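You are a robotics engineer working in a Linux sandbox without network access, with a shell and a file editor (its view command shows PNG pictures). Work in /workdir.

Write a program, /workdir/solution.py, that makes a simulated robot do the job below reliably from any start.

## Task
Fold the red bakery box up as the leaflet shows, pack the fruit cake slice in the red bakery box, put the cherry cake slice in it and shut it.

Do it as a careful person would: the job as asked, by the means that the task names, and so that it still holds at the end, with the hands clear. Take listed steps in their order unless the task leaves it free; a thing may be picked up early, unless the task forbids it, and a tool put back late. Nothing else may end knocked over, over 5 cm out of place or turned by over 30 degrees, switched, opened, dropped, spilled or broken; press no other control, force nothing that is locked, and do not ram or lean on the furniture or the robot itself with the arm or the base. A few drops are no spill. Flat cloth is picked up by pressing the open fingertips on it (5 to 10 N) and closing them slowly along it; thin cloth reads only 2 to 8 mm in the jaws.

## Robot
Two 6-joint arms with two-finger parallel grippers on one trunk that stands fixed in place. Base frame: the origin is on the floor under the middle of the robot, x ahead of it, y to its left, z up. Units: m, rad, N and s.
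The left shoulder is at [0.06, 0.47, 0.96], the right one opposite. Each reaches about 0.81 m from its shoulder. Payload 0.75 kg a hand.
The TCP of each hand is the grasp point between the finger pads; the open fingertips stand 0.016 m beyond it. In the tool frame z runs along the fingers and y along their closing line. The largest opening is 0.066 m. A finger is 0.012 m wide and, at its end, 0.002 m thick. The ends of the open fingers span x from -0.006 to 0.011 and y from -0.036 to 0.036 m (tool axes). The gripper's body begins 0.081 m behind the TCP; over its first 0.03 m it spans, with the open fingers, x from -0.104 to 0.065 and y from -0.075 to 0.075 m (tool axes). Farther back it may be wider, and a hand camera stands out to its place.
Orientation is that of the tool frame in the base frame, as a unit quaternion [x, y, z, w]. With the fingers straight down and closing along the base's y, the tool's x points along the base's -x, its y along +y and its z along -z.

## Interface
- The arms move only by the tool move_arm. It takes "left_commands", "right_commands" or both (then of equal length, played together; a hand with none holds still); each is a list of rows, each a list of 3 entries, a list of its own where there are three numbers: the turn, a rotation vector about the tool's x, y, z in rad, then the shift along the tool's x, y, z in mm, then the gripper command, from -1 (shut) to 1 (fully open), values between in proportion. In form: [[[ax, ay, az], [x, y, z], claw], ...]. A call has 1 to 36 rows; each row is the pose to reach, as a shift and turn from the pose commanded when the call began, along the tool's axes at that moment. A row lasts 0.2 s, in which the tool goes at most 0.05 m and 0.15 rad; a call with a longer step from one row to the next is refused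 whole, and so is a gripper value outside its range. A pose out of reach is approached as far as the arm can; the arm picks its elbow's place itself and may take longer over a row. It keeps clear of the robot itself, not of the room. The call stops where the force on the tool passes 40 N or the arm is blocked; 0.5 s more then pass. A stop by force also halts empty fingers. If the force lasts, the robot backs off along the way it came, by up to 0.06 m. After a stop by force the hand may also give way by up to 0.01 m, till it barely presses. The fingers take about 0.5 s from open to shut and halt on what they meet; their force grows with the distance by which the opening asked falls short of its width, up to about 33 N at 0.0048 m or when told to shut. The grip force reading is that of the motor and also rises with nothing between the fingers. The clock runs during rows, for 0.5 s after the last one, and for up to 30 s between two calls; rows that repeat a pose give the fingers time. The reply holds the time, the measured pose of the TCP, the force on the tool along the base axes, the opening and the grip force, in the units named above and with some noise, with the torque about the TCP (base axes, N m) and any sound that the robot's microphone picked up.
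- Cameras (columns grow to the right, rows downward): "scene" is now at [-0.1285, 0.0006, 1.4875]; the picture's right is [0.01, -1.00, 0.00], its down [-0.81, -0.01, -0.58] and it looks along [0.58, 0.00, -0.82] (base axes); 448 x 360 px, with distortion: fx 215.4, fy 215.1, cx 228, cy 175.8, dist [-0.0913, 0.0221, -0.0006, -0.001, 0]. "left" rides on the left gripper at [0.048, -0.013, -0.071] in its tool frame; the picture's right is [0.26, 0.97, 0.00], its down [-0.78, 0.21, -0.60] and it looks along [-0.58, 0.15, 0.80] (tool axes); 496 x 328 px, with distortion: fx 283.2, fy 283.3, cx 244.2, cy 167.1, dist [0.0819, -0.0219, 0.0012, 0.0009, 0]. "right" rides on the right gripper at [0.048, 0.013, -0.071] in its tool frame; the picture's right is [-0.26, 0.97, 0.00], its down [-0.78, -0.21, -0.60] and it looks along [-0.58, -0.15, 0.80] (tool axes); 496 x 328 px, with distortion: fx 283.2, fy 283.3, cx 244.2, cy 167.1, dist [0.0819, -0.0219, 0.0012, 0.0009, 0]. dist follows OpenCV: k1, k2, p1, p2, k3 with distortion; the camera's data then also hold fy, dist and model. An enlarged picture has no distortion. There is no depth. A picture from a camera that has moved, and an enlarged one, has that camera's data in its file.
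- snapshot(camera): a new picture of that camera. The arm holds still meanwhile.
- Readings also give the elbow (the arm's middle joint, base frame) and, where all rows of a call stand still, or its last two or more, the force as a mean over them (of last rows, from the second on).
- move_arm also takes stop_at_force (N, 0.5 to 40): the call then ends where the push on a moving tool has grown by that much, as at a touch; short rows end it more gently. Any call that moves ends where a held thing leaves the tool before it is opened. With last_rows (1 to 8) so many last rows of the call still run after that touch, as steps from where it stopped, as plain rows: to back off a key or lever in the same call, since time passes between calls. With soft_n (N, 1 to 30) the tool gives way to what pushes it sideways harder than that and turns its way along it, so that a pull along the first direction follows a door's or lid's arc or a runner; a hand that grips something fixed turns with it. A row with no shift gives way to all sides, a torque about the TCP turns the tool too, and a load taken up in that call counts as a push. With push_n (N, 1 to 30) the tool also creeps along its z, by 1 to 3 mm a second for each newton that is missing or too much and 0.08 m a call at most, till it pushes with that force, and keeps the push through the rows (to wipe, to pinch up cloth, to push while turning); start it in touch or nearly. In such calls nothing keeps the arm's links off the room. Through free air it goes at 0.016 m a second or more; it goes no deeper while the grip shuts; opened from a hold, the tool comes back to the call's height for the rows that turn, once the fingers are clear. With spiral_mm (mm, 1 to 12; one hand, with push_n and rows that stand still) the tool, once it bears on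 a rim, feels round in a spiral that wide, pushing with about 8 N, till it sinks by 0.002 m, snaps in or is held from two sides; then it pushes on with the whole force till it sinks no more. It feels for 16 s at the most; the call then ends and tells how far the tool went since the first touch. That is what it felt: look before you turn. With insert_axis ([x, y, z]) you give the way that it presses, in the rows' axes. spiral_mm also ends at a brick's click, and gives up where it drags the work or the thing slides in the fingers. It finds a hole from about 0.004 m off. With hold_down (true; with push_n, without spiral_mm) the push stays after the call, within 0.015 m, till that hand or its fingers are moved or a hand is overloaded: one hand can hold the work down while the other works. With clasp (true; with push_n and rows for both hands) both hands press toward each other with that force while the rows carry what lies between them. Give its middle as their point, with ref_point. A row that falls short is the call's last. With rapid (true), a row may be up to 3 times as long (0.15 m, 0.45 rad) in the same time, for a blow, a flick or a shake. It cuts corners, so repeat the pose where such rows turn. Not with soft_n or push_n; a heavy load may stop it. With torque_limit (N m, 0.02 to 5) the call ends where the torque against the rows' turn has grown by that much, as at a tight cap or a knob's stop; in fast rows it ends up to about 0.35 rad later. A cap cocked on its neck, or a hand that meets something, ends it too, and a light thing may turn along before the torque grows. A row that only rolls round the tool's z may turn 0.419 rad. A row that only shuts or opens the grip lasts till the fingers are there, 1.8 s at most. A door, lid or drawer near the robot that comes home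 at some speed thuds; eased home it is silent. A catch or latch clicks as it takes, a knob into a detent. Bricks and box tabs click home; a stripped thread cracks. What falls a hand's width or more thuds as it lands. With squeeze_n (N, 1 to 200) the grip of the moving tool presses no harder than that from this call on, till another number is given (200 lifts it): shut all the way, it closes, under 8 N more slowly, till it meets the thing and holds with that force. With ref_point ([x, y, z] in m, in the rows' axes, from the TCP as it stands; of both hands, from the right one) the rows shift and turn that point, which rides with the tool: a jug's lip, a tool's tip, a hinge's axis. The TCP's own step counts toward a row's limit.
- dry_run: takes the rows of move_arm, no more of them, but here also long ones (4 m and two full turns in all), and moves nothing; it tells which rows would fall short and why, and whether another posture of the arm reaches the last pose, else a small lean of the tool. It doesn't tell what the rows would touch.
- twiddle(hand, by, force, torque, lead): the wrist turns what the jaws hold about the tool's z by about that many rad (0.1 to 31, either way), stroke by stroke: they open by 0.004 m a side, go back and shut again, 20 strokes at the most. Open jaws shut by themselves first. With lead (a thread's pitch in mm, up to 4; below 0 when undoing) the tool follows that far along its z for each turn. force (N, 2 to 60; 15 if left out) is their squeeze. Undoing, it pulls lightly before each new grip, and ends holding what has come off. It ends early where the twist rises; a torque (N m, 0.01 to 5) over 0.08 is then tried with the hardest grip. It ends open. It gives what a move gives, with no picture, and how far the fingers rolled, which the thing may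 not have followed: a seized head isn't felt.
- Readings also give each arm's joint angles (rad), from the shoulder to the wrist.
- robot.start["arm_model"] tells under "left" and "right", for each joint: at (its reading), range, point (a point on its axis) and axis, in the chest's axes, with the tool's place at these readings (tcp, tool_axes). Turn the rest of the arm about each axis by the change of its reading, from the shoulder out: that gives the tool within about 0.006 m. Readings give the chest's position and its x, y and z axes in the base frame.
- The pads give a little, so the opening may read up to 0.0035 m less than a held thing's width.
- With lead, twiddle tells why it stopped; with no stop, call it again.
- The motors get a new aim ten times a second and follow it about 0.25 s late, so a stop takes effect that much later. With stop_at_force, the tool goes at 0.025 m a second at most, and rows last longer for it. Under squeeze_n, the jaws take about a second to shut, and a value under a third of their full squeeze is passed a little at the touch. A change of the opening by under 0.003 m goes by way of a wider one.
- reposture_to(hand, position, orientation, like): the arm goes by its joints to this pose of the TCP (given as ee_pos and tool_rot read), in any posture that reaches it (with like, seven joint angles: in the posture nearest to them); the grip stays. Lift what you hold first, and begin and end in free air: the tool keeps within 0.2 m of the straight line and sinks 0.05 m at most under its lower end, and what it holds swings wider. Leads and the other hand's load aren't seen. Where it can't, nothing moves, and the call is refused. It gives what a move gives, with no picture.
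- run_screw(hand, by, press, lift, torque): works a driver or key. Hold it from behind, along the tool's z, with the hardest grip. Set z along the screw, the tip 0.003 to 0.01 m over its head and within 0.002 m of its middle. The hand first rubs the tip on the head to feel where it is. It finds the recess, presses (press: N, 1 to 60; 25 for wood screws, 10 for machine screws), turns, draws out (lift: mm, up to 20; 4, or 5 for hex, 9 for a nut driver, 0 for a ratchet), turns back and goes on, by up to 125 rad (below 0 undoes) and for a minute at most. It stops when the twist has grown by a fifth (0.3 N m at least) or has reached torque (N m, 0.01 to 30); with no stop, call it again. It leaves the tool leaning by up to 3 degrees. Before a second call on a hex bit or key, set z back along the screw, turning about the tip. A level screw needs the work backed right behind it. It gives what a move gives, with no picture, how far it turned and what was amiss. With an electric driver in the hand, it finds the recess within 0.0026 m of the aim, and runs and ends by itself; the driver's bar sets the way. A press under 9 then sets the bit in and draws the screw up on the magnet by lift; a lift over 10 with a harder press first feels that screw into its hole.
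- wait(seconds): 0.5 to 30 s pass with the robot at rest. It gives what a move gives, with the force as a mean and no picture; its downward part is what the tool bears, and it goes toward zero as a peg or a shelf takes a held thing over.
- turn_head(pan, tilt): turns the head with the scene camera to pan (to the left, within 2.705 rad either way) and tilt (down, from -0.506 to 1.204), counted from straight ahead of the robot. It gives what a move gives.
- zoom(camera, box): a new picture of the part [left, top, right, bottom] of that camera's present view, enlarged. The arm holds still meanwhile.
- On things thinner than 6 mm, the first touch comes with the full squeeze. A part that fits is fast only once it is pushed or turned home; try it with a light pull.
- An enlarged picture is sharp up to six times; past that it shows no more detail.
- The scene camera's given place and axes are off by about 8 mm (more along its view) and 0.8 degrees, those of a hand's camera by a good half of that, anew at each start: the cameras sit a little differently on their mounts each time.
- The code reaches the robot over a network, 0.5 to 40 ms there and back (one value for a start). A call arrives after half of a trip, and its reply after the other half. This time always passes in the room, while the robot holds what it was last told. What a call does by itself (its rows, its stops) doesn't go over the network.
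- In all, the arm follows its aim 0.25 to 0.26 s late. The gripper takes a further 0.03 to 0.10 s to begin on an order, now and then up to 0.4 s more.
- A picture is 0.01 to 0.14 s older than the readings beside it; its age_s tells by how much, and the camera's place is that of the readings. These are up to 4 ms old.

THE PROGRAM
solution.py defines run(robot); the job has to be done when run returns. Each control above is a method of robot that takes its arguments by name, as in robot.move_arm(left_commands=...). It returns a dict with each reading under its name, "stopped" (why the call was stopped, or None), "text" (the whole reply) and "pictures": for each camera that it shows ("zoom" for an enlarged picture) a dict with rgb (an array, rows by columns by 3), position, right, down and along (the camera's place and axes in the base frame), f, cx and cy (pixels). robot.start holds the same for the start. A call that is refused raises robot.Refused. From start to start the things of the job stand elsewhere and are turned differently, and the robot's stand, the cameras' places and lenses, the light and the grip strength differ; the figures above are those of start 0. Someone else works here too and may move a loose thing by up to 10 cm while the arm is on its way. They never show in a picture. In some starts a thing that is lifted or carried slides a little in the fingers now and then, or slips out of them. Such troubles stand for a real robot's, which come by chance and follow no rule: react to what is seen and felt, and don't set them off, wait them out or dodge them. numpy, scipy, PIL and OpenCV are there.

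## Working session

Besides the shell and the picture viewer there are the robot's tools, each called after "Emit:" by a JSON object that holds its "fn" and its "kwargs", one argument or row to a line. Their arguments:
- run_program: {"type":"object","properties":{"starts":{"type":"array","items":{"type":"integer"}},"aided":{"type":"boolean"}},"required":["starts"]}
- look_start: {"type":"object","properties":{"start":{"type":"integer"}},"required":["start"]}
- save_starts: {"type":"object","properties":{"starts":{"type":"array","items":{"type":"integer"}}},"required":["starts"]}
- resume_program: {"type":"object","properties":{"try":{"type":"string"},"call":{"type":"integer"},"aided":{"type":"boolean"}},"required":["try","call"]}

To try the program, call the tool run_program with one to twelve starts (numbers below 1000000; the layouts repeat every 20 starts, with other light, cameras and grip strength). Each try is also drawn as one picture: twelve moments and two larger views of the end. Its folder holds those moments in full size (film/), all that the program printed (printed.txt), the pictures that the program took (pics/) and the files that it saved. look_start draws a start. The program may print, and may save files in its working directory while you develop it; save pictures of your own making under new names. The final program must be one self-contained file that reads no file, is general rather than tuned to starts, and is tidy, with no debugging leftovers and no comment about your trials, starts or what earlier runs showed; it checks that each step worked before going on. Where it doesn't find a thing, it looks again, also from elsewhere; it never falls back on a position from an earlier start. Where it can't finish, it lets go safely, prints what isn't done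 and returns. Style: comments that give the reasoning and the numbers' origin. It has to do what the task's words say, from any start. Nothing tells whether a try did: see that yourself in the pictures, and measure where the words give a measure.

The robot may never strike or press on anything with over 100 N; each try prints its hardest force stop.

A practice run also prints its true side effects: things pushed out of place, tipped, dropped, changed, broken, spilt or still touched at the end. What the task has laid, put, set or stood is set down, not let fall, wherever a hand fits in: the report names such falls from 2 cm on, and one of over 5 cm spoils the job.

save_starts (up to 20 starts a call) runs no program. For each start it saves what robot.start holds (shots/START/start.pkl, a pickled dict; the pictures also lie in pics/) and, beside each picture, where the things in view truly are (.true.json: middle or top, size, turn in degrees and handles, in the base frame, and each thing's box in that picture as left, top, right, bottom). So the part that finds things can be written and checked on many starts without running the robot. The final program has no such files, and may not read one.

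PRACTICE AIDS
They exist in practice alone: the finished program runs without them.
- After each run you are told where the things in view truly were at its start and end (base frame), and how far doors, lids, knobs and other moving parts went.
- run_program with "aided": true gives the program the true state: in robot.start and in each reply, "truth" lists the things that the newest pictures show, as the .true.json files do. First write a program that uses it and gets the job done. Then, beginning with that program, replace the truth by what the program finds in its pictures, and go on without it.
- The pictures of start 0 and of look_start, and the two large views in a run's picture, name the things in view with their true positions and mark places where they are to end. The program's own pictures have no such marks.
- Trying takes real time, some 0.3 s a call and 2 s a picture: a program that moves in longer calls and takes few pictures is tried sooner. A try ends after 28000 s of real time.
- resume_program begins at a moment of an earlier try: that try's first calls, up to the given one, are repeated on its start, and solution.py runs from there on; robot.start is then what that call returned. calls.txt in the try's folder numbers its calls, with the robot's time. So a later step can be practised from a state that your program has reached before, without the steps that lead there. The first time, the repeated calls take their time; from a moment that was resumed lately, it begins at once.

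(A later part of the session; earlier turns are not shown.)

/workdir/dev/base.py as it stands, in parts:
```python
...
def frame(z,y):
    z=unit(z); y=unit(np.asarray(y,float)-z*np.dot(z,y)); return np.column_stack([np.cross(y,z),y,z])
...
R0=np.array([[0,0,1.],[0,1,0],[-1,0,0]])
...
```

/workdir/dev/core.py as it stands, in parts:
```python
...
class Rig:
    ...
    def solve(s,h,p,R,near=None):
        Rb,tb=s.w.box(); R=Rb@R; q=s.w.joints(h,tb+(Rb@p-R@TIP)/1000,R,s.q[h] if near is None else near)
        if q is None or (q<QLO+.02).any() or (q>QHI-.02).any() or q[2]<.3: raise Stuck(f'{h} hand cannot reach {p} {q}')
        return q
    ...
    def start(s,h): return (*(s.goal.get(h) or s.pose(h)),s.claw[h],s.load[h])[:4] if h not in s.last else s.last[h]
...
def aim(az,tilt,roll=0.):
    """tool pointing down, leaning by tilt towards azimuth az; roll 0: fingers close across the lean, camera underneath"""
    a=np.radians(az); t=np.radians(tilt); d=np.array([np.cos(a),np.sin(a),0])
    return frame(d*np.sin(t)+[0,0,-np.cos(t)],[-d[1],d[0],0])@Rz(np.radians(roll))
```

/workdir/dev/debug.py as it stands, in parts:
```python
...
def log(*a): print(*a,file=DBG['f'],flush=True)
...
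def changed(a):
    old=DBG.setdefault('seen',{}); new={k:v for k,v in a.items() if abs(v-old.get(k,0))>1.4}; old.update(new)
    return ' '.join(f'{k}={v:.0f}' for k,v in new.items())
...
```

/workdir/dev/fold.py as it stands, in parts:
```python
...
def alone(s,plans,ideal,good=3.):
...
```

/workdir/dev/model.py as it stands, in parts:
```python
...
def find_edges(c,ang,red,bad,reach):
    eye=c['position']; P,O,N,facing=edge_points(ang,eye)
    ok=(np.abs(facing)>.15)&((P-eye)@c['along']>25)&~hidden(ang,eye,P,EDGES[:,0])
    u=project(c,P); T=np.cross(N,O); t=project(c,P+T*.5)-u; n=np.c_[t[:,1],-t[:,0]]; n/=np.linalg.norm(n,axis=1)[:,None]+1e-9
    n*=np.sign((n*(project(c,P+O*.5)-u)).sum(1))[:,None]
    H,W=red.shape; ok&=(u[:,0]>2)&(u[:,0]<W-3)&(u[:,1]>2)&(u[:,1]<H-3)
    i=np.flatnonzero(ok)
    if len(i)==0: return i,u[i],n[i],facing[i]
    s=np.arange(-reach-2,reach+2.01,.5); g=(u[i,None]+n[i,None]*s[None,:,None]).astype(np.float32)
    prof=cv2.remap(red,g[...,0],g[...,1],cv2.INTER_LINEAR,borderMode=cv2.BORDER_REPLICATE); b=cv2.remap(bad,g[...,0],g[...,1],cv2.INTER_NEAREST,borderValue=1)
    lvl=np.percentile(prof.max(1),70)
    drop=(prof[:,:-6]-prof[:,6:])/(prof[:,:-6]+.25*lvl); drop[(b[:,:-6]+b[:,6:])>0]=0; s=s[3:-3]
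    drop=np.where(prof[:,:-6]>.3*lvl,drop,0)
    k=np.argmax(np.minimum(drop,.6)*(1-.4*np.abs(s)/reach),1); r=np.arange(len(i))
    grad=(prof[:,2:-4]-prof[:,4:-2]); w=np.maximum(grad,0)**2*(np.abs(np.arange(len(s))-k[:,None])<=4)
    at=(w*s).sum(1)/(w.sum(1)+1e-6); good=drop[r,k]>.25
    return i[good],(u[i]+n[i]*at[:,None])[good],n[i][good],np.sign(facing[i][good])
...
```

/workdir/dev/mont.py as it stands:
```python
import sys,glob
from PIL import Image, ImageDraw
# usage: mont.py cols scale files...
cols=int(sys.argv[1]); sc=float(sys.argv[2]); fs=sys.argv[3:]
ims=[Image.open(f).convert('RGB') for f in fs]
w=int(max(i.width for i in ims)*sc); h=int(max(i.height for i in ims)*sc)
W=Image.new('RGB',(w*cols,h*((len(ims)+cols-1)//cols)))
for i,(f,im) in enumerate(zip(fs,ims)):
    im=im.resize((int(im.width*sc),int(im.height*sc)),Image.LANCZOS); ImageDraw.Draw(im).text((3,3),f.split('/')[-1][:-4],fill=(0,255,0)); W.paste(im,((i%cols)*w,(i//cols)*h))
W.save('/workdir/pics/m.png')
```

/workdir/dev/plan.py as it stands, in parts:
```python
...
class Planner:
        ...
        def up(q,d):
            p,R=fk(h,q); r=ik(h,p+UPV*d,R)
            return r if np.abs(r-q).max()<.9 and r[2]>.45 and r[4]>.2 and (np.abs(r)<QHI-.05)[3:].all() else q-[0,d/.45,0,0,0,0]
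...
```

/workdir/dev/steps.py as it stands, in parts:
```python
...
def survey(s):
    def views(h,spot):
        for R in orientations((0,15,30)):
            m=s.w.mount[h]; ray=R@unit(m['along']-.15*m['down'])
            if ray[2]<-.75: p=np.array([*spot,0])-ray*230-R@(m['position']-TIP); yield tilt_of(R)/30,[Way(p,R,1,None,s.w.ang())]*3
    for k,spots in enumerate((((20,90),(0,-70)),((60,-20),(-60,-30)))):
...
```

Emit:
{"fn": "run_program", "kwargs": {
  "starts": [4,16,28],
  "aided": true
}}

```text
start 4: the program ran to its end; ended at 17 s after 17 calls; force stops 0; side effects: none; picture: runs/067_start4/film.png
truly, at the start (base frame, m): red bakery box middle [0.422, -0.005, 0.741], turned -5.0 degrees; fruit cake slice middle [0.386, -0.314, 0.76], turned -114.0 degrees; red bakery box inside top [0.422, -0.003, 0.743], turned -5.0 degrees; cherry cake slice middle [0.466, -0.356, 0.76], turned -121.0 degrees; serving board middle [0.426, -0.335, 0.745], turned -117.0 degrees; red bakery box left back ear middle [0.329, 0.103, 0.741], turned to 0.0 degrees (shut 90.0, open 0.0); red bakery box left side middle [0.32, 0.004, 0.741], turned to -0.0 degrees (shut 90.0, open 0.0); red bakery box inner wall middle [0.408, -0.161, 0.741], turned to 0.0 degrees (shut 90.0, open 0.0); red bakery box back wall middle [0.431, 0.094, 0.741], turned to -0.0 degrees (shut 90.0, open 0.0); red bakery box wall top middle [0.411, -0.133, 0.741], turned to -0.0 degrees (shut 90.0, open 0.0); red bakery box left lid wing middle [0.349, 0.2, 0.741], turned to 0.0 degrees (shut 90.0, open 0.0); red bakery box left front ear middle [0.312, -0.096, 0.741], turned to -0.0 degrees (shut 90.0, open 0.0); red bakery box front wall middle [0.413, -0.104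, 0.741], turned to -0.0 degrees (shut 90.0, open 0.0); red bakery box lid middle [0.439, 0.189, 0.741], turned to 0.0 degrees (shut 90.0, open 0.0); red bakery box right front ear middle [0.515, -0.114, 0.741], turned to -0.0 degrees (shut 90.0, open 0.0); red bakery box right back ear middle [0.533, 0.085, 0.741], turned to 0.0 degrees (shut 90.0, open 0.0)
truly, at the end (base frame, m): red bakery box middle [0.422, -0.005, 0.741], turned -5.0 degrees; fruit cake slice middle [0.386, -0.314, 0.76], turned -114.0 degrees; red bakery box inside top [0.422, -0.003, 0.743], turned -5.0 degrees; cherry cake slice middle [0.466, -0.356, 0.76], turned -121.0 degrees; serving board middle [0.426, -0.335, 0.745], turned -117.0 degrees; red bakery box inner wall middle [0.408, -0.161, 0.741], turned to 0.0 degrees (shut 90.0, open 0.0); red bakery box wall top middle [0.411, -0.133, 0.741], turned to -0.0 degrees (shut 90.0, open 0.0); red bakery box right front ear middle [0.515, -0.114, 0.741], turned to -0.0 degrees (shut 90.0, open 0.0); red bakery box front wall middle [0.413, -0.104, 0.741], turned to -0.0 degrees (shut 90.0, open 0.0); red bakery box left front ear middle [0.312, -0.096, 0.741], turned to -0.0 degrees (shut 90.0, open 0.0); red bakery box right side middle [0.524, -0.014, 0.741], turned to -0.0 degrees (shut 90.0, open 0.0); red bakery box leaflet middle [0.748, -0.096, 0.873], turned -83.0 degrees; red bakery box lid flap middle [0.447, 0.278, 0.741], turned to 0.0 degrees (shut 90.0, open 0.0); red bakery box left side middle [0.32, 0.004, 0.741], turned to -0.0 degrees (shut 90.0, open 0.0); red bakery box left lid wing middle [0.349, 0.2, 0.741], turned to 0.0 degrees (shut 90.0, open 0.0); red bakery box lid middle [0.439, 0.189, 0.741], turned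 to 0.0 degrees (shut 90.0, open 0.0)
truly, parts that move: red bakery box left back ear turns from 90 (shut) to 0 (open) degrees: 0 at the start, 0 to 0 on the way, 0 at the end; red bakery box left side turns from 90 (shut) to 0 (open) degrees: -0 at the start, -0 to -0 on the way, -0 at the end; red bakery box inner wall turns from 90 (shut) to 0 (open) degrees: 0 at the start, 0 to 0 on the way, 0 at the end; red bakery box back wall turns from 90 (shut) to 0 (open) degrees: -0 at the start, -0 to -0 on the way, -0 at the end; red bakery box wall top turns from 90 (shut) to 0 (open) degrees: -0 at the start, -0 to -0 on the way, -0 at the end; red bakery box left lid wing turns from 90 (shut) to 0 (open) degrees: 0 at the start, 0 to 0 on the way, 0 at the end; red bakery box left front ear turns from 90 (shut) to 0 (open) degrees: -0 at the start, -0 to -0 on the way, -0 at the end; red bakery box front wall turns from 90 (shut) to 0 (open) degrees: -0 at the start, -0 to -0 on the way, -0 at the end

start 16: the program crashed; ended at 3 s after 3 calls; force stops 0; side effects: none; picture: runs/067_start16/film.png
truly, at the start (base frame, m): red bakery box middle [0.475, 0.191, 0.741], turned 64.0 degrees; fruit cake slice middle [0.572, -0.128, 0.76], turned -53.0 degrees; red bakery box inside top [0.473, 0.192, 0.743], turned 64.0 degrees; cherry cake slice middle [0.647, -0.078, 0.76], turned -60.0 degrees; red bakery box back wall middle [0.385, 0.235, 0.741], turned to -0.0 degrees (shut 90.0, open 0.0); red bakery box lid middle [0.3, 0.276, 0.741], turned to 0.0 degrees (shut 90.0, open 0.0); red bakery box left back ear middle [0.341, 0.143, 0.741], turned to 0.0 degrees (shut 90.0, open 0.0); red bakery box left lid wing middle [0.257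, 0.195, 0.741], turned to 0.0 degrees (shut 90.0, open 0.0); red bakery box right back ear middle [0.43, 0.326, 0.741], turned to 0.0 degrees (shut 90.0, open 0.0); red bakery box right lid wing middle [0.337, 0.36, 0.741], turned to 0.0 degrees (shut 90.0, open 0.0); red bakery box lid flap middle [0.219, 0.315, 0.741], turned to 0.0 degrees (shut 90.0, open 0.0); red bakery box left side middle [0.43, 0.099, 0.741], turned to -0.0 degrees (shut 90.0, open 0.0); red bakery box right side middle [0.52, 0.283, 0.741], turned to -0.0 degrees (shut 90.0, open 0.0); red bakery box front wall middle [0.564, 0.147, 0.741], turned to -0.0 degrees (shut 90.0, open 0.0); red bakery box left front ear middle [0.52, 0.055, 0.741], turned to -0.0 degrees (shut 90.0, open 0.0); red bakery box wall top middle [0.59, 0.135, 0.741], turned to -0.0 degrees (shut 90.0, open 0.0)
truly, at the end (base frame, m): red bakery box middle [0.475, 0.191, 0.741], turned 64.0 degrees; fruit cake slice middle [0.572, -0.128, 0.76], turned -53.0 degrees; red bakery box inside top [0.473, 0.192, 0.743], turned 64.0 degrees; cherry cake slice middle [0.647, -0.078, 0.76], turned -60.0 degrees; red bakery box right lid wing middle [0.337, 0.36, 0.741], turned to 0.0 degrees (shut 90.0, open 0.0); red bakery box right back ear middle [0.43, 0.326, 0.741], turned to 0.0 degrees (shut 90.0, open 0.0); red bakery box lid middle [0.3, 0.276, 0.741], turned to 0.0 degrees (shut 90.0, open 0.0); red bakery box back wall middle [0.385, 0.235, 0.741], turned to -0.0 degrees (shut 90.0, open 0.0); red bakery box lid flap middle [0.219, 0.315, 0.741], turned to 0.0 degrees (shut 90.0, open 0.0); red bakery box right side middle [0.52, 0.283, 0.741], turned to -0.0 degrees (shut 90.0, open 0.0); red bakery box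 left lid wing middle [0.257, 0.195, 0.741], turned to 0.0 degrees (shut 90.0, open 0.0); red bakery box left back ear middle [0.341, 0.143, 0.741], turned to 0.0 degrees (shut 90.0, open 0.0); red bakery box leaflet middle [0.711, 0.312, 0.873], turned -40.0 degrees
truly, parts that move: red bakery box back wall turns from 90 (shut) to 0 (open) degrees: -0 at the start, -0 to -0 on the way, -0 at the end; red bakery box lid turns from 90 (shut) to 0 (open) degrees: 0 at the start, 0 to 0 on the way, 0 at the end; red bakery box left back ear turns from 90 (shut) to 0 (open) degrees: 0 at the start, 0 to 0 on the way, 0 at the end; red bakery box left lid wing turns from 90 (shut) to 0 (open) degrees: 0 at the start, 0 to 0 on the way, 0 at the end; red bakery box right back ear turns from 90 (shut) to 0 (open) degrees: 0 at the start, 0 to 0 on the way, 0 at the end; red bakery box right lid wing turns from 90 (shut) to 0 (open) degrees: 0 at the start, 0 to 0 on the way, 0 at the end; red bakery box lid flap turns from 90 (shut) to 0 (open) degrees: 0 at the start, 0 to 0 on the way, 0 at the end; red bakery box left side turns from 90 (shut) to 0 (open) degrees: -0 at the start, -0 to -0 on the way, -0 at the end
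Traceback (most recent call last):
  File "solution.py", line 1010, in run
    t0=time.time(); robot=Timed(robot); s=resumed(robot) if 'RESUME' in globals() else begin(robot)
                                                                                       ~~~~~^^^^^^^
  File "solution.py", line 814, in begin
    s.w.shake(15,.03); s.look('scene',reaches=(20,12,8,5,3,3)); survey(s); see_room(s,c); tr(s,f'begun {s.w.x[:3]*[1,1,57.3]}')
                                                                ~~~~~~^^^
  File "solution.py", line 797, in survey
    A,B=s.plan.pair(*[s.plan.options([h],views(h,x),0) for h,x in zip(HANDS,spots)],True,40)
        ~~~~~~~~~~~^^^^^^^^^^^^^^^^^^^^^^^^^^^^^^^^^^^^^^^^^^^^^^^^^^^^^^^^^^^^^^^^^^^^^^^^^
  File "solution.py", line 559, in pair
    if not best: raise Stuck(f'no room for both hands ({len(A)}, {len(B)} options)')
                 ^^^^^^^^^^^^^^^^^^^^^^^^^^^^^^^^^^^^^^^^^^^^^^^^^^^^^^^^^^^^^^^^^^^
<run_path>.Stuck: no room for both hands (192, 0 options)

start 28: the program ran to its end; ended at 24 s after 18 calls; force stops 0; side effects: none; picture: runs/067_start28/film.png
truly, at the start (base frame, m): red bakery box middle [0.335, 0.139, 0.741], turned 45.0 degrees; fruit cake slice middle [0.535, -0.081, 0.76], turned -59.0 degrees; red bakery box inside top [0.333, 0.14, 0.743], turned 45.0 degrees; cherry cake slice middle [0.615, -0.039, 0.76], turned -66.0 degrees; red bakery box right side middle [0.407, 0.21, 0.741], turned to -0.0 degrees (shut 90.0, open 0.0); red bakery box right back ear middle [0.337, 0.281, 0.741], turned to 0.0 degrees (shut 90.0, open 0.0); red bakery box right front ear middle [0.477, 0.139, 0.741], turned to -0.0 degrees (shut 90.0, open 0.0); red bakery box back wall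 middle [0.265, 0.21, 0.741], turned to -0.0 degrees (shut 90.0, open 0.0); red bakery box front wall middle [0.405, 0.068, 0.741], turned to -0.0 degrees (shut 90.0, open 0.0); red bakery box wall top middle [0.425, 0.047, 0.741], turned to -0.0 degrees (shut 90.0, open 0.0); red bakery box inner wall middle [0.445, 0.027, 0.741], turned to 0.0 degrees (shut 90.0, open 0.0); red bakery box right lid wing middle [0.261, 0.343, 0.741], turned to 0.0 degrees (shut 90.0, open 0.0); red bakery box left side middle [0.262, 0.067, 0.741], turned to -0.0 degrees (shut 90.0, open 0.0); red bakery box lid middle [0.198, 0.277, 0.741], turned to 0.0 degrees (shut 90.0, open 0.0); red bakery box leaflet middle [0.61, 0.443, 0.873], turned -35.0 degrees; red bakery box left front ear middle [0.332, -0.004, 0.741], turned to -0.0 degrees (shut 90.0, open 0.0)
truly, at the end (base frame, m): red bakery box middle [0.335, 0.139, 0.741], turned 45.0 degrees; fruit cake slice middle [0.535, -0.081, 0.76], turned -59.0 degrees; red bakery box inside top [0.333, 0.14, 0.743], turned 45.0 degrees; cherry cake slice middle [0.615, -0.039, 0.76], turned -66.0 degrees; serving board middle [0.575, -0.06, 0.745], turned -62.0 degrees; red bakery box inner wall middle [0.445, 0.027, 0.741], turned to 0.0 degrees (shut 90.0, open 0.0); red bakery box wall top middle [0.425, 0.047, 0.741], turned to -0.0 degrees (shut 90.0, open 0.0); red bakery box front wall middle [0.405, 0.068, 0.741], turned to -0.0 degrees (shut 90.0, open 0.0); red bakery box right front ear middle [0.477, 0.139, 0.741], turned to -0.0 degrees (shut 90.0, open 0.0); red bakery box left front ear middle [0.332, -0.004, 0.741], turned to -0.0 degrees (shut 90.0, open 0.0); red bakery box right side middle [0.407, 0.21, 0.741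], turned to -0.0 degrees (shut 90.0, open 0.0); red bakery box left side middle [0.262, 0.067, 0.741], turned to -0.0 degrees (shut 90.0, open 0.0); red bakery box leaflet middle [0.61, 0.443, 0.873], turned -35.0 degrees; red bakery box right back ear middle [0.337, 0.281, 0.741], turned to 0.0 degrees (shut 90.0, open 0.0); red bakery box right lid wing middle [0.261, 0.343, 0.741], turned to 0.0 degrees (shut 90.0, open 0.0); red bakery box lid middle [0.198, 0.277, 0.741], turned to 0.0 degrees (shut 90.0, open 0.0)
truly, parts that move: red bakery box right side turns from 90 (shut) to 0 (open) degrees: -0 at the start, -0 to -0 on the way, -0 at the end; red bakery box right back ear turns from 90 (shut) to 0 (open) degrees: 0 at the start, 0 to 0 on the way, 0 at the end; red bakery box right front ear turns from 90 (shut) to 0 (open) degrees: -0 at the start, -0 to -0 on the way, -0 at the end; red bakery box back wall turns from 90 (shut) to 0 (open) degrees: -0 at the start, -0 to -0 on the way, -0 at the end; red bakery box front wall turns from 90 (shut) to 0 (open) degrees: -0 at the start, -0 to -0 on the way, -0 at the end; red bakery box wall top turns from 90 (shut) to 0 (open) degrees: -0 at the start, -0 to -0 on the way, -0 at the end; red bakery box inner wall turns from 90 (shut) to 0 (open) degrees: 0 at the start, 0 to 0 on the way, 0 at the end; red bakery box right lid wing turns from 90 (shut) to 0 (open) degrees: 0 at the start, 0 to 0 on the way, 0 at the end
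```

```bash
cd /workdir; cat runs/067_start4/log.txt runs/067_start28/log.txt | cut -c1-200; cat > /tmp/v.py <<'EOF'
import pickle,sys,cv2
k=0
for d in sys.argv[1:]:
    V=pickle.load(open(f'/workdir/runs/{d}/views.pkl','rb'))
    for v in V[-4:]:
        cv2.imwrite(f'/tmp/w{k}.png',v[2]['rgb'][...,::-1]); k+=1
EOF
python /tmp/v.py 067_start4 067_start28; python dev/mont.py 4 .85 /tmp/w[0-7].png
```

```text
box [432.   -3.8  -4.6] 0.98 0.02
box [432.   -3.8  -4.6] 0.98 0.02
mount 1.0
mount 0.9833333333333333
#10 begun [421.3  -2.5  -4.2]  <422 -5 -5 t0> 
(0, 0, -75)
(0, 0, -75)
22 17.0 {'move_arm': [6, 13], 'snapshot': [7, 7], 'zoom': [4, 4]}
box [356.1 127.9  43.4] 0.75 0.02
box [356.1 127.9  43.4] 0.75 0.02
mount 1.0
mount 1.0
#11 begun [336.9 134.8  44.1]  <335 139 45 t0> 
(0, 12, -75)
(-15, 36, -90)
27 24.5 {'move_arm': [7, 19], 'snapshot': [7, 7], 'zoom': [4, 3]}
```

View /workdir/pics/m.png

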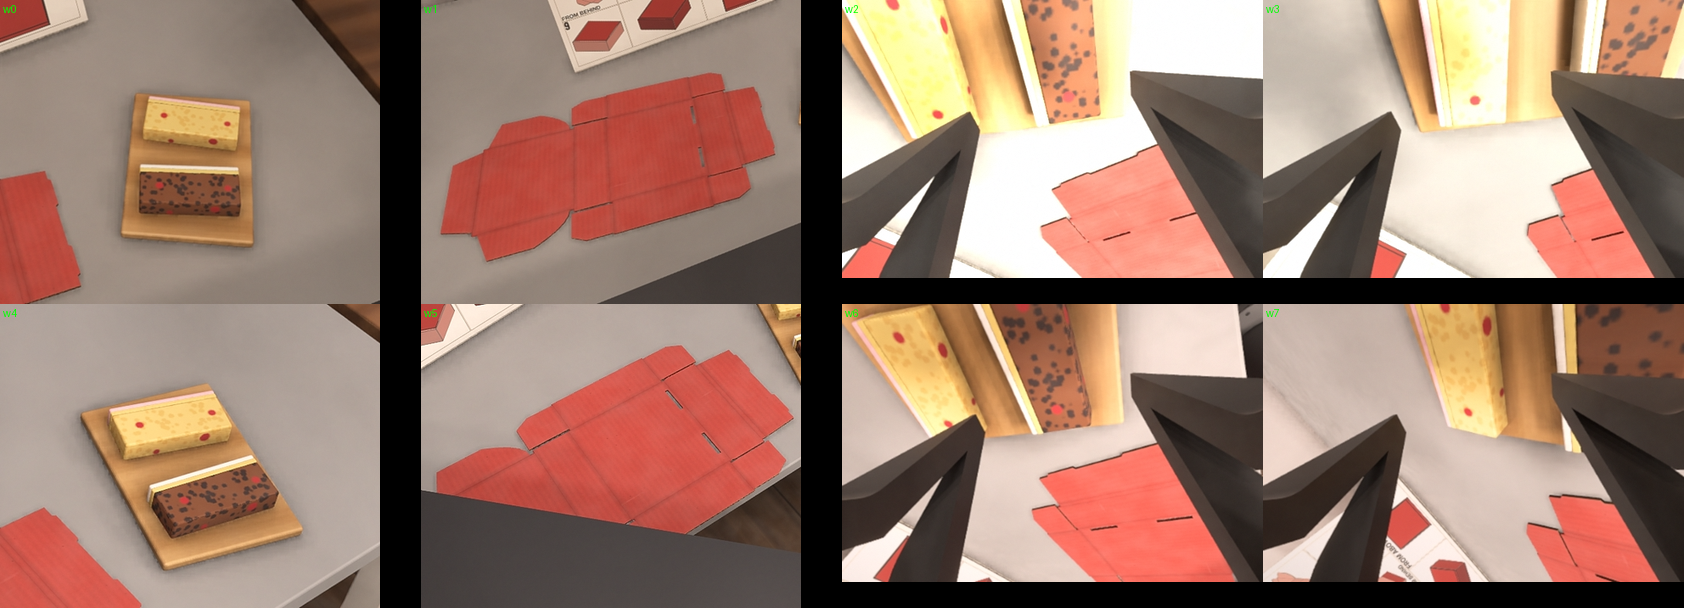

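```bash
cd /workdir; grep -H -E "^(!!|SOUND)" runs/0[4-6]*/log.txt | cut -c1-210 | sed 's/runs\///;s/\/log.txt//' | tail -24; for r in 051 053 057 064; do grep -h -E "squeezed|rocked|dwelt|pinched|5:8" runs/$r*/log.txt | sed -e 's/  */ /g' | cut -c1-150 | tail -8; done
```

```text
042_start0:!! stopped in row 4 (right hand): the force on the tool passed its limit at 40 N (the readings are from after the stop); the commanded pose is now the measured one
049_start0:!! stopped in row 1 (right hand): the held thing left the tool; the commanded pose is now the measured one
050_start0:!! stopped in row 1 (right hand): the held thing left the tool; the commanded pose is now the measured one
050_start0:!! stopped (right hand): the held thing left the tool; the commanded pose is now the measured one
051_start0:SOUND heard: click, click
053_start0:SOUND heard: click, click
061_start0:!! stopped in row 5 (right hand): the held thing left the tool; the commanded pose is now the measured one
064_start0:!! stopped in row 3 (right hand): the force on the tool passed its limit at 40 N (the readings are from after the stop); the commanded pose is now the measured one
#138 pinched sideR=89 sideL=81 fearR=87 bearR=-3 front=49 top=45 inner=2 <380 104 6 t0> [76.4 24. 24.4] F[ 6 -4 11] w1.8
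#142 squeezed inner=63 [-33.7 -58. 20. ] F[-4 -7 11] w20.1
#159 pinched <381 106 6 t0> [-75.2 -22.3 28.7] F[ 8 17 9] w2.2
#163 dwelt <380 105 6 t0> [41.7 51. 29.6] F[-7 7 4] w0.0
#170 dwelt [-46.5 44.4 32.1] F[-4 4 5] w0.0
#180 dwelt <370 192 4 t84> [ -2.3 100.8 146. ] F[-7 2 17] w9.3
#231 5:8 aim [-49.2 139.8 144.3] back=48 lid=23 wingL=160 <382 108 2 t0> [-52.8 141.2 141.3] F[-3 3 7] w6.1
#232 dwelt wingL=172 [-52.6 141.7 140.8] F[-6 3 6] w3.3
#240 pinched [ -1.9 186.9 179.6] F[3 0 5] w2.0
#251 dwelt [ 0.2 36.3 156.2] F[-9 12 4] w3.3
#251 dwelt bearR=101 bearL=101 <370 205 1 t91> [ -1.2 118.7 145.5] F[-9 1 21] w9.1
#261 pinched <374 114 3 t0> [ 10.2 -70.2 27.8] F[ -7 -16 8] w8.3
```

```bash
cd /workdir; sed -e 's/  */ /g' runs/064*/log.txt | cut -c1-170; grep -B2 -A2 '!!' runs/061*/log.txt | sed -e 's/  */ /g' | cut -c1-170; sed -e 's/  */ /g' runs/051*/log.txt | cut -c1-150 | head -12
```

```text
do [('left', 0.6, 17, (-90, 27, -90), [0.0, 187.0, 184.0]), ('right', -0.6, 25, (0, 30, 180), [0.0, -71.0, 29.0])] -0.1
#238 1:2 aim [ 0. 187.2 184.4] sideR=89 sideL=89 fearR=90 bearR=86 bearL=85 front=90 top=77 inner=103 lid=18 wingR=97 wingL=98 <382 107 2 t0> [ -0.3 187.7 182.1] F[2 1 6]
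#241 2:8 aim [ 0. 255.5 28.2] bearR=84 bearL=80 lid=0 flap=106 [ -1.4 255.9 26. ] F[-13 7 4] w1.8
#242 8:None aim [ 0. 297. 94.5] lid=6 flap=52 <381 107 3 t0> [ -0.2 296.9 92.9] F[-2 -1 -9] w35.7
alone left 0.9 35 (0, 0, 0) [ 0. -71. 29.]
#247 1:2 aim [ 0. -70.6 29. ] back=5 <378 112 3 t0> [ 0.1 -69.4 27.1] F[ 4 -4 4] w35.7
#249 3:6 aim [ 0. -1.2 128. ] bearL=84 back=34 lid=11 <372 149 2 t42> [ -3.3 1.2 123.1] F[ 8 -6 -3] w9.0
#250 6:9 aim [ 0. 118.9 141.7] bearR=92 bearL=92 back=91 <370 204 1 t91> [ -1.1 118.5 145.6] F[-10 0 22] w9.1
#251 dwelt bearR=101 bearL=101 <370 205 1 t91> [ -1.2 118.7 145.5] F[-9 1 21] w9.1
#252 9:-2 aim [ 0. -70.6 29. ] bearR=85 bearL=84 top=73 inner=107 back=38 <375 113 3 t1> [ -0.9 -69.3 26.8] F[ 14 -19 -7] w8.4
#253 -2:None aim [ 0. -70.6 84. ] inner=106 <374 113 3 t0> [ -0.4 -69.7 81.7] F[-2 1 -7] w35.9
box off [-2.5 -2.2 0. ] 0.96 0.03
do [('left', 0.4, 40, (-90, 40, -90), [-22.0, 206.0, 160.0]), ('right', 1.2, 14, (0, 20, 180), [12.0, -71.0, 29.0])] 1.4
#261 pinched <374 114 3 t0> [ 10.2 -70.2 27.8] F[ -7 -16 8] w8.3
#263 1:4 aim [-22. 153.8 189.7] bearL=86 lid=14 flap=59 [-23.4 155.5 187. ] F[ 1 2 -7] w0.0
#264 4:None aim [-22. 12.5 185.8] bearR=89 back=80 lid=29 flap=73 [-22.7 12.5 184.6] F[-9 8 2] w0.0
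#265 let go lid=33 flap=63 
[('right', np.float64(3.0), 7, (90, 46, 120)), ('left', np.float64(0.9), 15, (-90, 35, -120))] 24.33739933875824
!! stopped in row 3 (right hand): the force on the tool passed its limit at 40 N (the readings are from after the stop); the commanded pose is now the measured one
 t=time.time(); o=getattr(s.r,n)(**k); e=DBG['t'].setdefault(n,[0,0]); e[0]+=1; e[1]+=round(time.time()-t); return o
 ~~~~~~~~~~~~~~^^^^^
 return self._answer()
 ~~~~~~~~~~~~^^
Refused: it found no way there; nothing moved

102 450.0 {'move_arm': [21, 84], 'snapshot': [8, 8], 'wait': [1, 7], 'zoom': [2, 2]}
#274 14:15 aim [ 0. -43.8 56.2] <381 118 3 t13> [ 3.5 -47. 66.5] F[-10 9 14] w0.0
#275 15:16 aim [ 0. -43.8 56.2] lid=94 <380 118 3 t9> [ -0. -41.6 54.5] F[ 9 -6 12] w0.0
!! stopped in row 5 (right hand): the held thing left the tool; the commanded pose is now the measured one
#279 15:None aim [ 0. -114.5 80. ] <373 83 2 t0> [ -0.5 -110.9 79.1] F[-2 -1 -2] w0.0
#280 16:17 aim [ 0. -43.8 64.2] back=87 lid=87 <376 82 3 t0> [ -0.1 -43.7 66.7] F[-3 1 -7] w0.0
do [('right', 1.8, 19, (63, 22, 64), [-35.0, -77.0, 81.0]), ('left', 0.8, 21, (-90, 10, -180), [76.0, 25.0, 27.0])] 2.5
#138 pinched sideR=89 sideL=81 fearR=87 bearR=-3 front=49 top=45 inner=2 <380 104 6 t0> [76.4 24. 24.4] F[ 6 -4 11] w1.8
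#140 1:2 aim [ -35. -149. 81.8] [ -35.4 -148.8 80.9] F[2 2 6] w53.8
#141 2:8 aim [-35. -63.9 11.8] sideL=91 fearR=90 front=90 top=98 inner=60 <381 107 5 t0> [-33.9 -57.3 20.1] F[ -5 -11 8] w24.1
#142 squeezed inner=63 [-33.7 -58. 20. ] F[-4 -7 11] w20.1
#144 centred fearL=90 <380 106 6 t0> [-33.8 -59.4 20.5] F[-4 -9 8] w20.0
#145 rock 6 top=76 inner=93 [-34.1 -62.9 21.4] F[ 8 21 0] w14.4
#146 rock -4 sideL=88 fearL=91 top=71 inner=100 <380 105 6 t0> [-33.4 -63.7 21. ] F[ -7 -16 13] w13.2
#147 rock 7 fearL=90 inner=108 <380 106 6 t0> [-33.7 -65. 20. ] F[11 23 1] w9.2
#148 rock 0 top=80 inner=100 <380 104 6 t0> [-33.8 -67.3 19.5] F[ -9 -18 13] w8.6
SOUND heard: click, click
#149 -2:None aim [-35. -70.7 63.7] [-34.8 -68.7 66.4] F[ 1 0 -8] w30.6
```

```bash
mkdir -p /workdir/src; cd /workdir/src
cat > a_arms.py <<'EOF'
"""Folds the flat bakery box, packs the two cake slices into it and shuts it.

The box is modelled as a tree of hinged panels. The edges of that model are fitted to the camera pictures, and one
filter keeps the place of the box, the angles of its creases and the errors of arms and cameras. Each step is
written as a family of hand paths relative to the box. The planner picks paths that the arms reach without meeting
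anything, and has the box moved first where there are none. After each step the angles are measured again, and a
step that didn't take is repeated.

The robot is spoken to in m and rad. Everything else is in mm, with the angles of creases and leans in degrees.
The box frame has its origin on the table under the middle of the box's floor, y towards the lid and z up.
"""
from collections import namedtuple
from functools import lru_cache
from itertools import islice, product, repeat

import cv2
import numpy as np
from scipy.spatial.distance import cdist
from scipy.spatial.transform import Rotation


class Stuck(Exception):
    """A step can't go on from here."""


class Displaced(Stuck):
    """A thing is no longer where the step was planned for."""


# ---------------------------------------------------------------------------------------------------- geometry

rad, norm = np.radians, np.linalg.norm
UP = np.array([0., 0., 1.])
ZERO = np.zeros(3)


def unit(v):
    return np.asarray(v, float) / norm(v)


def rx(a):
    c, s = np.cos(a), np.sin(a)
    return np.array([[1, 0, 0], [0, c, -s], [0, s, c]])


def ry(a):
    c, s = np.cos(a), np.sin(a)
    return np.array([[c, 0, s], [0, 1, 0], [-s, 0, c]])


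def rz(a):
    c, s = np.cos(a), np.sin(a)
    return np.array([[c, -s, 0], [s, c, 0], [0, 0, 1]])


def rotvec(R):
    return Rotation.from_matrix(R).as_rotvec()


def rotation(v):
    return Rotation.from_rotvec(np.asarray(v, float)).as_matrix()


def tool_frame(along, closing):
    """The orientation of a tool whose fingers point `along` and close along `closing`."""
    z = unit(along)
    y = unit(np.asarray(closing, float) - z * (z @ closing))
    return np.column_stack([np.cross(y, z), y, z])


def tilt_of(R):
    return np.degrees(np.arccos(np.clip(-R[2, 2], -1, 1)))


def orientations(tilts=(0, 12, 24, 36, 46), azimuths=range(0, 360, 30)):
    """Tools that point down and towards an azimuth, at every 30 degrees of roll."""
    found = []
    for tilt in rad(tilts):
        for azimuth in rad(azimuths) if tilt else [0.]:
            d = rz(azimuth)
            R = tool_frame(d[:, 0] * np.sin(tilt) - UP * np.cos(tilt), d[:, 1])
            found += [R @ rz(roll - azimuth) for roll in rad(range(0, 360, 30))]
    return found


def half_planes(polygon):
    """Outward normals N and offsets d of a convex polygon: xy is inside where xy @ N < d."""
    p = np.array(polygon, float)
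    e = np.roll(p, -1, 0) - p
    n = np.c_[e[:, 1], -e[:, 0]] / norm(e, axis=1)[:, None]
    n *= np.sign(((p - p.mean(0)) * n).sum(1))[:, None]
    return n.T, (p * n).sum(1)


def outside(planes, points):
    """How far points lie outside a convex polygon, seen from above; negative inside."""
    return (points[..., :2] @ planes[0] - planes[1]).max(-1)


def placed(points, pose):
    """Points carried to a pose (x, y, turn) on the table."""
    return points @ rz(pose[2]).T + [pose[0], pose[1], 0]


def relative(pose, other):
    """The pose `other` as seen from `pose`."""
    return np.r_[rz(-pose[2])[:2, :2] @ (other[:2] - pose[:2]), other[2] - pose[2]]


def pose_change(d):
    """The size of a change of pose; a turn counts as the way of a point 150 mm out."""
    return norm(d * [1, 1, 150], axis=-1)


def cuboid(size, z=0.):
    return np.array(list(product((-.5, .5), (-.5, .5), (0, 1)))) * size + UP * z


def footprint(size, pose):
    return half_planes(placed(cuboid(size)[[0, 2, 6, 4]], pose)[:, :2])


# -------------------------------------------------------------------------------------------------------- arms

HANDS = ('left', 'right')
OTHER = {'left': 'right', 'right': 'left'}
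TABLE = 0.74  # height of the table top
TRUNK_X, TRUNK_Z = 180., 93.  # the robot's trunk: its front face, and its top over the table

# Links, joint ranges and signs are those of robot.start["arm_model"], without its third joint, which never turns.
SHOULDER = {'left': np.array([.06, .47, .96]), 'right': np.array([.06, -.47, .96])}
SIGNS = {'left': np.array([-1., 1, 1, -1, 1, -1]), 'right': np.ones(6)}
UPPER_ARM, FOREARM, WRIST_TO_TCP = np.array([.06, 0, .3]), .3, .1997
Q_LOW = np.array([-3.054, -1.815, .035, -3.054, -1.832, -3.054])
Q_HIGH = np.array([3.054, 1.221, 3.106, 3.054, 2.199, 3.054])
FLANGE = ry(np.pi / 2)
# Parked hands hang a third of a metre over the table, beside the scene camera's view of the work.
PARKED = {'left': np.array([-.25, -.2, 1.65, 0, 1.55, 0]), 'right': np.array([.25, -.2, 1.65, 0, 1.55, 0])}
STIFFNESS = np.array([125., 450, 400, 30, 100, 30])  # N m / rad: how the joints give under a push on the tool


def chain(hand, q):
    """The TCP's position and orientation, and each joint's axis and a point on it."""
    A = rz(q[0])
    elbow = SHOULDER[hand] + A @ ry(q[1]) @ UPPER_ARM
    B = A @ ry(q[1] + q[2] - np.pi / 2)
    wrist = elbow + B[:, 0] * FOREARM
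    C = B @ rx(q[3])
    D = C @ ry(q[4])
    R = D @ rx(q[5]) @ FLANGE
    axes = np.array([UP, A[:, 1], A[:, 1], B[:, 0], C[:, 1], D[:, 0]])
    return wrist + R[:, 2] * WRIST_TO_TCP, R, axes, np.array([SHOULDER[hand]] * 2 + [elbow] + [wrist] * 3)


def forward(hand, q):
    return chain(hand, q)[:2]


def jacobian(hand, q):
    p, _, axes, points = chain(hand, q)
    return np.vstack([np.cross(axes, p - points).T, axes.T])


def inverse(hand, p, R):
    """Joint angles, elbow up, for any number of TCP poses; nan where they are out of reach."""
    upper, bend = norm(UPPER_ARM), np.arctan2(UPPER_ARM[0], UPPER_ARM[2])
    w = p - R[..., 2] * WRIST_TO_TCP - SHOULDER[hand]
    r, d = np.hypot(w[..., 0], w[..., 1]), norm(w, axis=-1)
    d = np.where(d < upper + FOREARM - 1e-4, np.maximum(d, .05), np.nan)
    q0 = np.arctan2(w[..., 1], w[..., 0])
    q1 = np.arctan2(r, w[..., 2]) - np.arccos((upper ** 2 + d * d - FOREARM ** 2) / (2 * upper * d)) - bend
    q2 = np.pi - np.arccos((upper ** 2 + FOREARM ** 2 - d * d) / (2 * upper * FOREARM)) + bend
    c0, s0, c, s = np.cos(q0), np.sin(q0), np.sin(q1 + q2), -np.cos(q1 + q2)
    M = np.stack([c0 * c, s0 * c, -s, -s0, c0, 0 * c0, c0 * s, s0 * s, c], -1).reshape(R.shape) @ R @ FLANGE.T
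    return np.stack([q0, q1, q2, np.arctan2(M[..., 1, 0], -M[..., 2, 0]), np.arccos(np.clip(M[..., 0, 0], -1, 1)),
                     np.arctan2(M[..., 0, 1], M[..., 0, 2])], -1)


def gravity(hand, q):
    """The torque on each joint from the weights of upper arm (0.8 kg), forearm (0.6 kg) and hand (1.1 kg)."""
    _, R, axes, points = chain(hand, q)
    shoulder, elbow, wrist = points[1:4]
    links = [(.8, (shoulder + elbow) / 2, 2), (.6, (elbow + wrist) / 2, 3), (1.1, wrist + R @ [-.02, 0, .06], 6)]
    return sum(-9.81 * mass * np.cross(axes, centre - points)[:, 2] * (np.arange(6) < joints)
               for mass, centre, joints in links)


def sag_and_friction(hand, q):
    """How far each joint hangs below its command, and how far friction keeps it behind (rad).

    The factors are a fit of read against commanded joint angles."""
    g = gravity(hand, q)
    return (np.array([0, 2 + 3 * g[1], 4, 14 * g[3], 6 * g[4], 0]) / 1000,
            np.array([2.5, 8 + 1.65 * abs(g[1]), 8, 2.5, 3.5, 2.5]) / 1000)


def read_pose(reply, hand):
    return np.array(reply[hand + '_ee_pos']), Rotation.from_quat(reply[hand + '_tool_rot']).as_matrix()


# All paths are those of the point midway between the fingertips. A finger is a wedge, 10 by 2 mm at its tip; the
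# shapes below are the gripper's given spans and its outline in the pictures, in tool axes from the TCP.
TIP = np.array([3.3, 0, 16])


def opening(claw):
    return 33 + 33 * claw


def claw_for(width):
    return width / 33 - 1


def filled(low, high, radius, corners=False):
    """Spheres (x, y, z, radius) that fill a block, with small ones in its corners if these matter."""
    ticks = [np.linspace(a + radius, b - radius, int(np.ceil((b - a - 2 * radius) / (1.3 * radius))) + 1)
             if b - a > 2 * radius else [(a + b) / 2] for a, b in zip(low, high)]
    small = product(*[(a + 5, b - 5) for a, b in zip(low, high)]) if corners else ()
    return [(*p, radius) for p in product(*ticks)] + [(*p, 5) for p in small]


GRIPPER_BODY = (filled((-33, -70, -98), (28, 70, -64), 16, True) + filled((-33, -36, -135), (30, 36, -95), 20)
                + filled((-106, -24, -134), (-55, 24, -82), 18, True) + [(-45, 0, -112, 12), (54, 0, -78, 19)]
                + [(0, 0, z, 28) for z in (-150, -175, -200)])
# A few large spheres, for sorting out pairs of hand paths quickly.
ROUGH_HAND = np.array([(-2, 54, -81, 16), (-2, -54, -81, 16), (0, 0, -115, 28), (-86, 0, -108, 20), (54, 0, -78, 19),
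                       (0, 0, -175, 28), (0, 0, -40, 12)]) - np.r_[TIP, 0]
# The corners of the shut fingers, from the tip up.
SHUT_FINGERS = np.array([(x, side * y, -u) for u in range(0, 64, 2) for side in (1, -1)
                         for x in (5 + .2 * u, -5 - .35 * u) for y in (.1 * u, 1.85 + .42 * u)])


@lru_cache(None)
def hand_spheres(width):
    """The hand as spheres about the fingertips; those of the fingers come first."""
    fingers = []
    for side, u in product((1, -1), (1.5, 6, 12, 20, 30, 42, 55, 68)):
        r = min(1.9 + .32 * u, 20) / 2
        fingers += [(x, side * (width / 2 + .1 * u + r), 16 - u, r)
                    for x in np.linspace(-1.7 - .35 * u + r, 8.3 + .2 * u - r, 3)]
    return np.array(fingers + GRIPPER_BODY) - np.r_[TIP, 0]


FINGER_SPHERES = len(hand_spheres(0)) - len(GRIPPER_BODY)


EOF
cat > b_card.py <<'EOF'
# ------------------------------------------------------------------------------------------------------ things

# Sizes measured in pictures of the things as they lie on the table.
CARD = 3.
BOARD, SLICE = (130, 190, 10), (100, 48, 20)

Panel = namedtuple('Panel', 'parent hinge axis outline')


def mirrored(points):
    return [(-x, y) for x, y in points]


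def symmetric(points):
    return points + mirrored(points)[::-1]


def pair_of(name, parents, hinge, axis, outline):
    return {name + 'R': Panel(parents[0], hinge, axis, outline),
            name + 'L': Panel(parents[-1], (-hinge[0], hinge[1]), (axis[0], -axis[1]), mirrored(outline))}


# The flat blank. A crease's angle is 0 when flat and 90 in the finished box. The front wall is double: 'top' is
# the strip along its upper edge, and 'inner' the layer whose tabs click into the floor.
SIDES, FRONT_EARS, BACK_EARS, WINGS = [(n + 'R', n + 'L') for n in ('side', 'front ear', 'back ear', 'wing')]
PANELS = {
    'floor': Panel(None, (0, 0), (1, 0), symmetric([(76.5, -74), (76.5, 74)])),
    **pair_of('side', ['floor'], (76.5, 0), (0, -1), [(76.5, -70.7), (127.8, -70.7), (127.8, 70.7), (76.5, 70.7)]),
    **pair_of('front ear', SIDES, (0, -70.7), (-1, 0),
              [(80, -70.7), (80, -130.3), (116.5, -130.3), (126.3, -111.5), (126.3, -70.7)]),
    **pair_of('back ear', SIDES, (0, 70.7), (1, 0),
              [(80, 70.7), (80, 129.3), (116.5, 129.3), (126.3, 110), (126.3, 70.7)]),
    'front': Panel('floor', (0, -74), (-1, 0), symmetric([(78, -74), (78, -125.2)])),
    'top': Panel('front', (0, -125.2), (-1, 0), symmetric([(74.5, -125.2), (74.5, -132)])),
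    'inner': Panel('top', (0, -132), (-1, 0), symmetric([(74, -132), (71.3, -181.2)])),
    'back': Panel('floor', (0, 74), (1, 0), symmetric([(77.5, 74), (77.5, 125.2)])),
    'lid': Panel('back', (0, 125.2), (1, 0), symmetric([(72.5, 125.2), (72.5, 263.2)])),
    **pair_of('wing', ['lid'], (72, 0), (0, -1),
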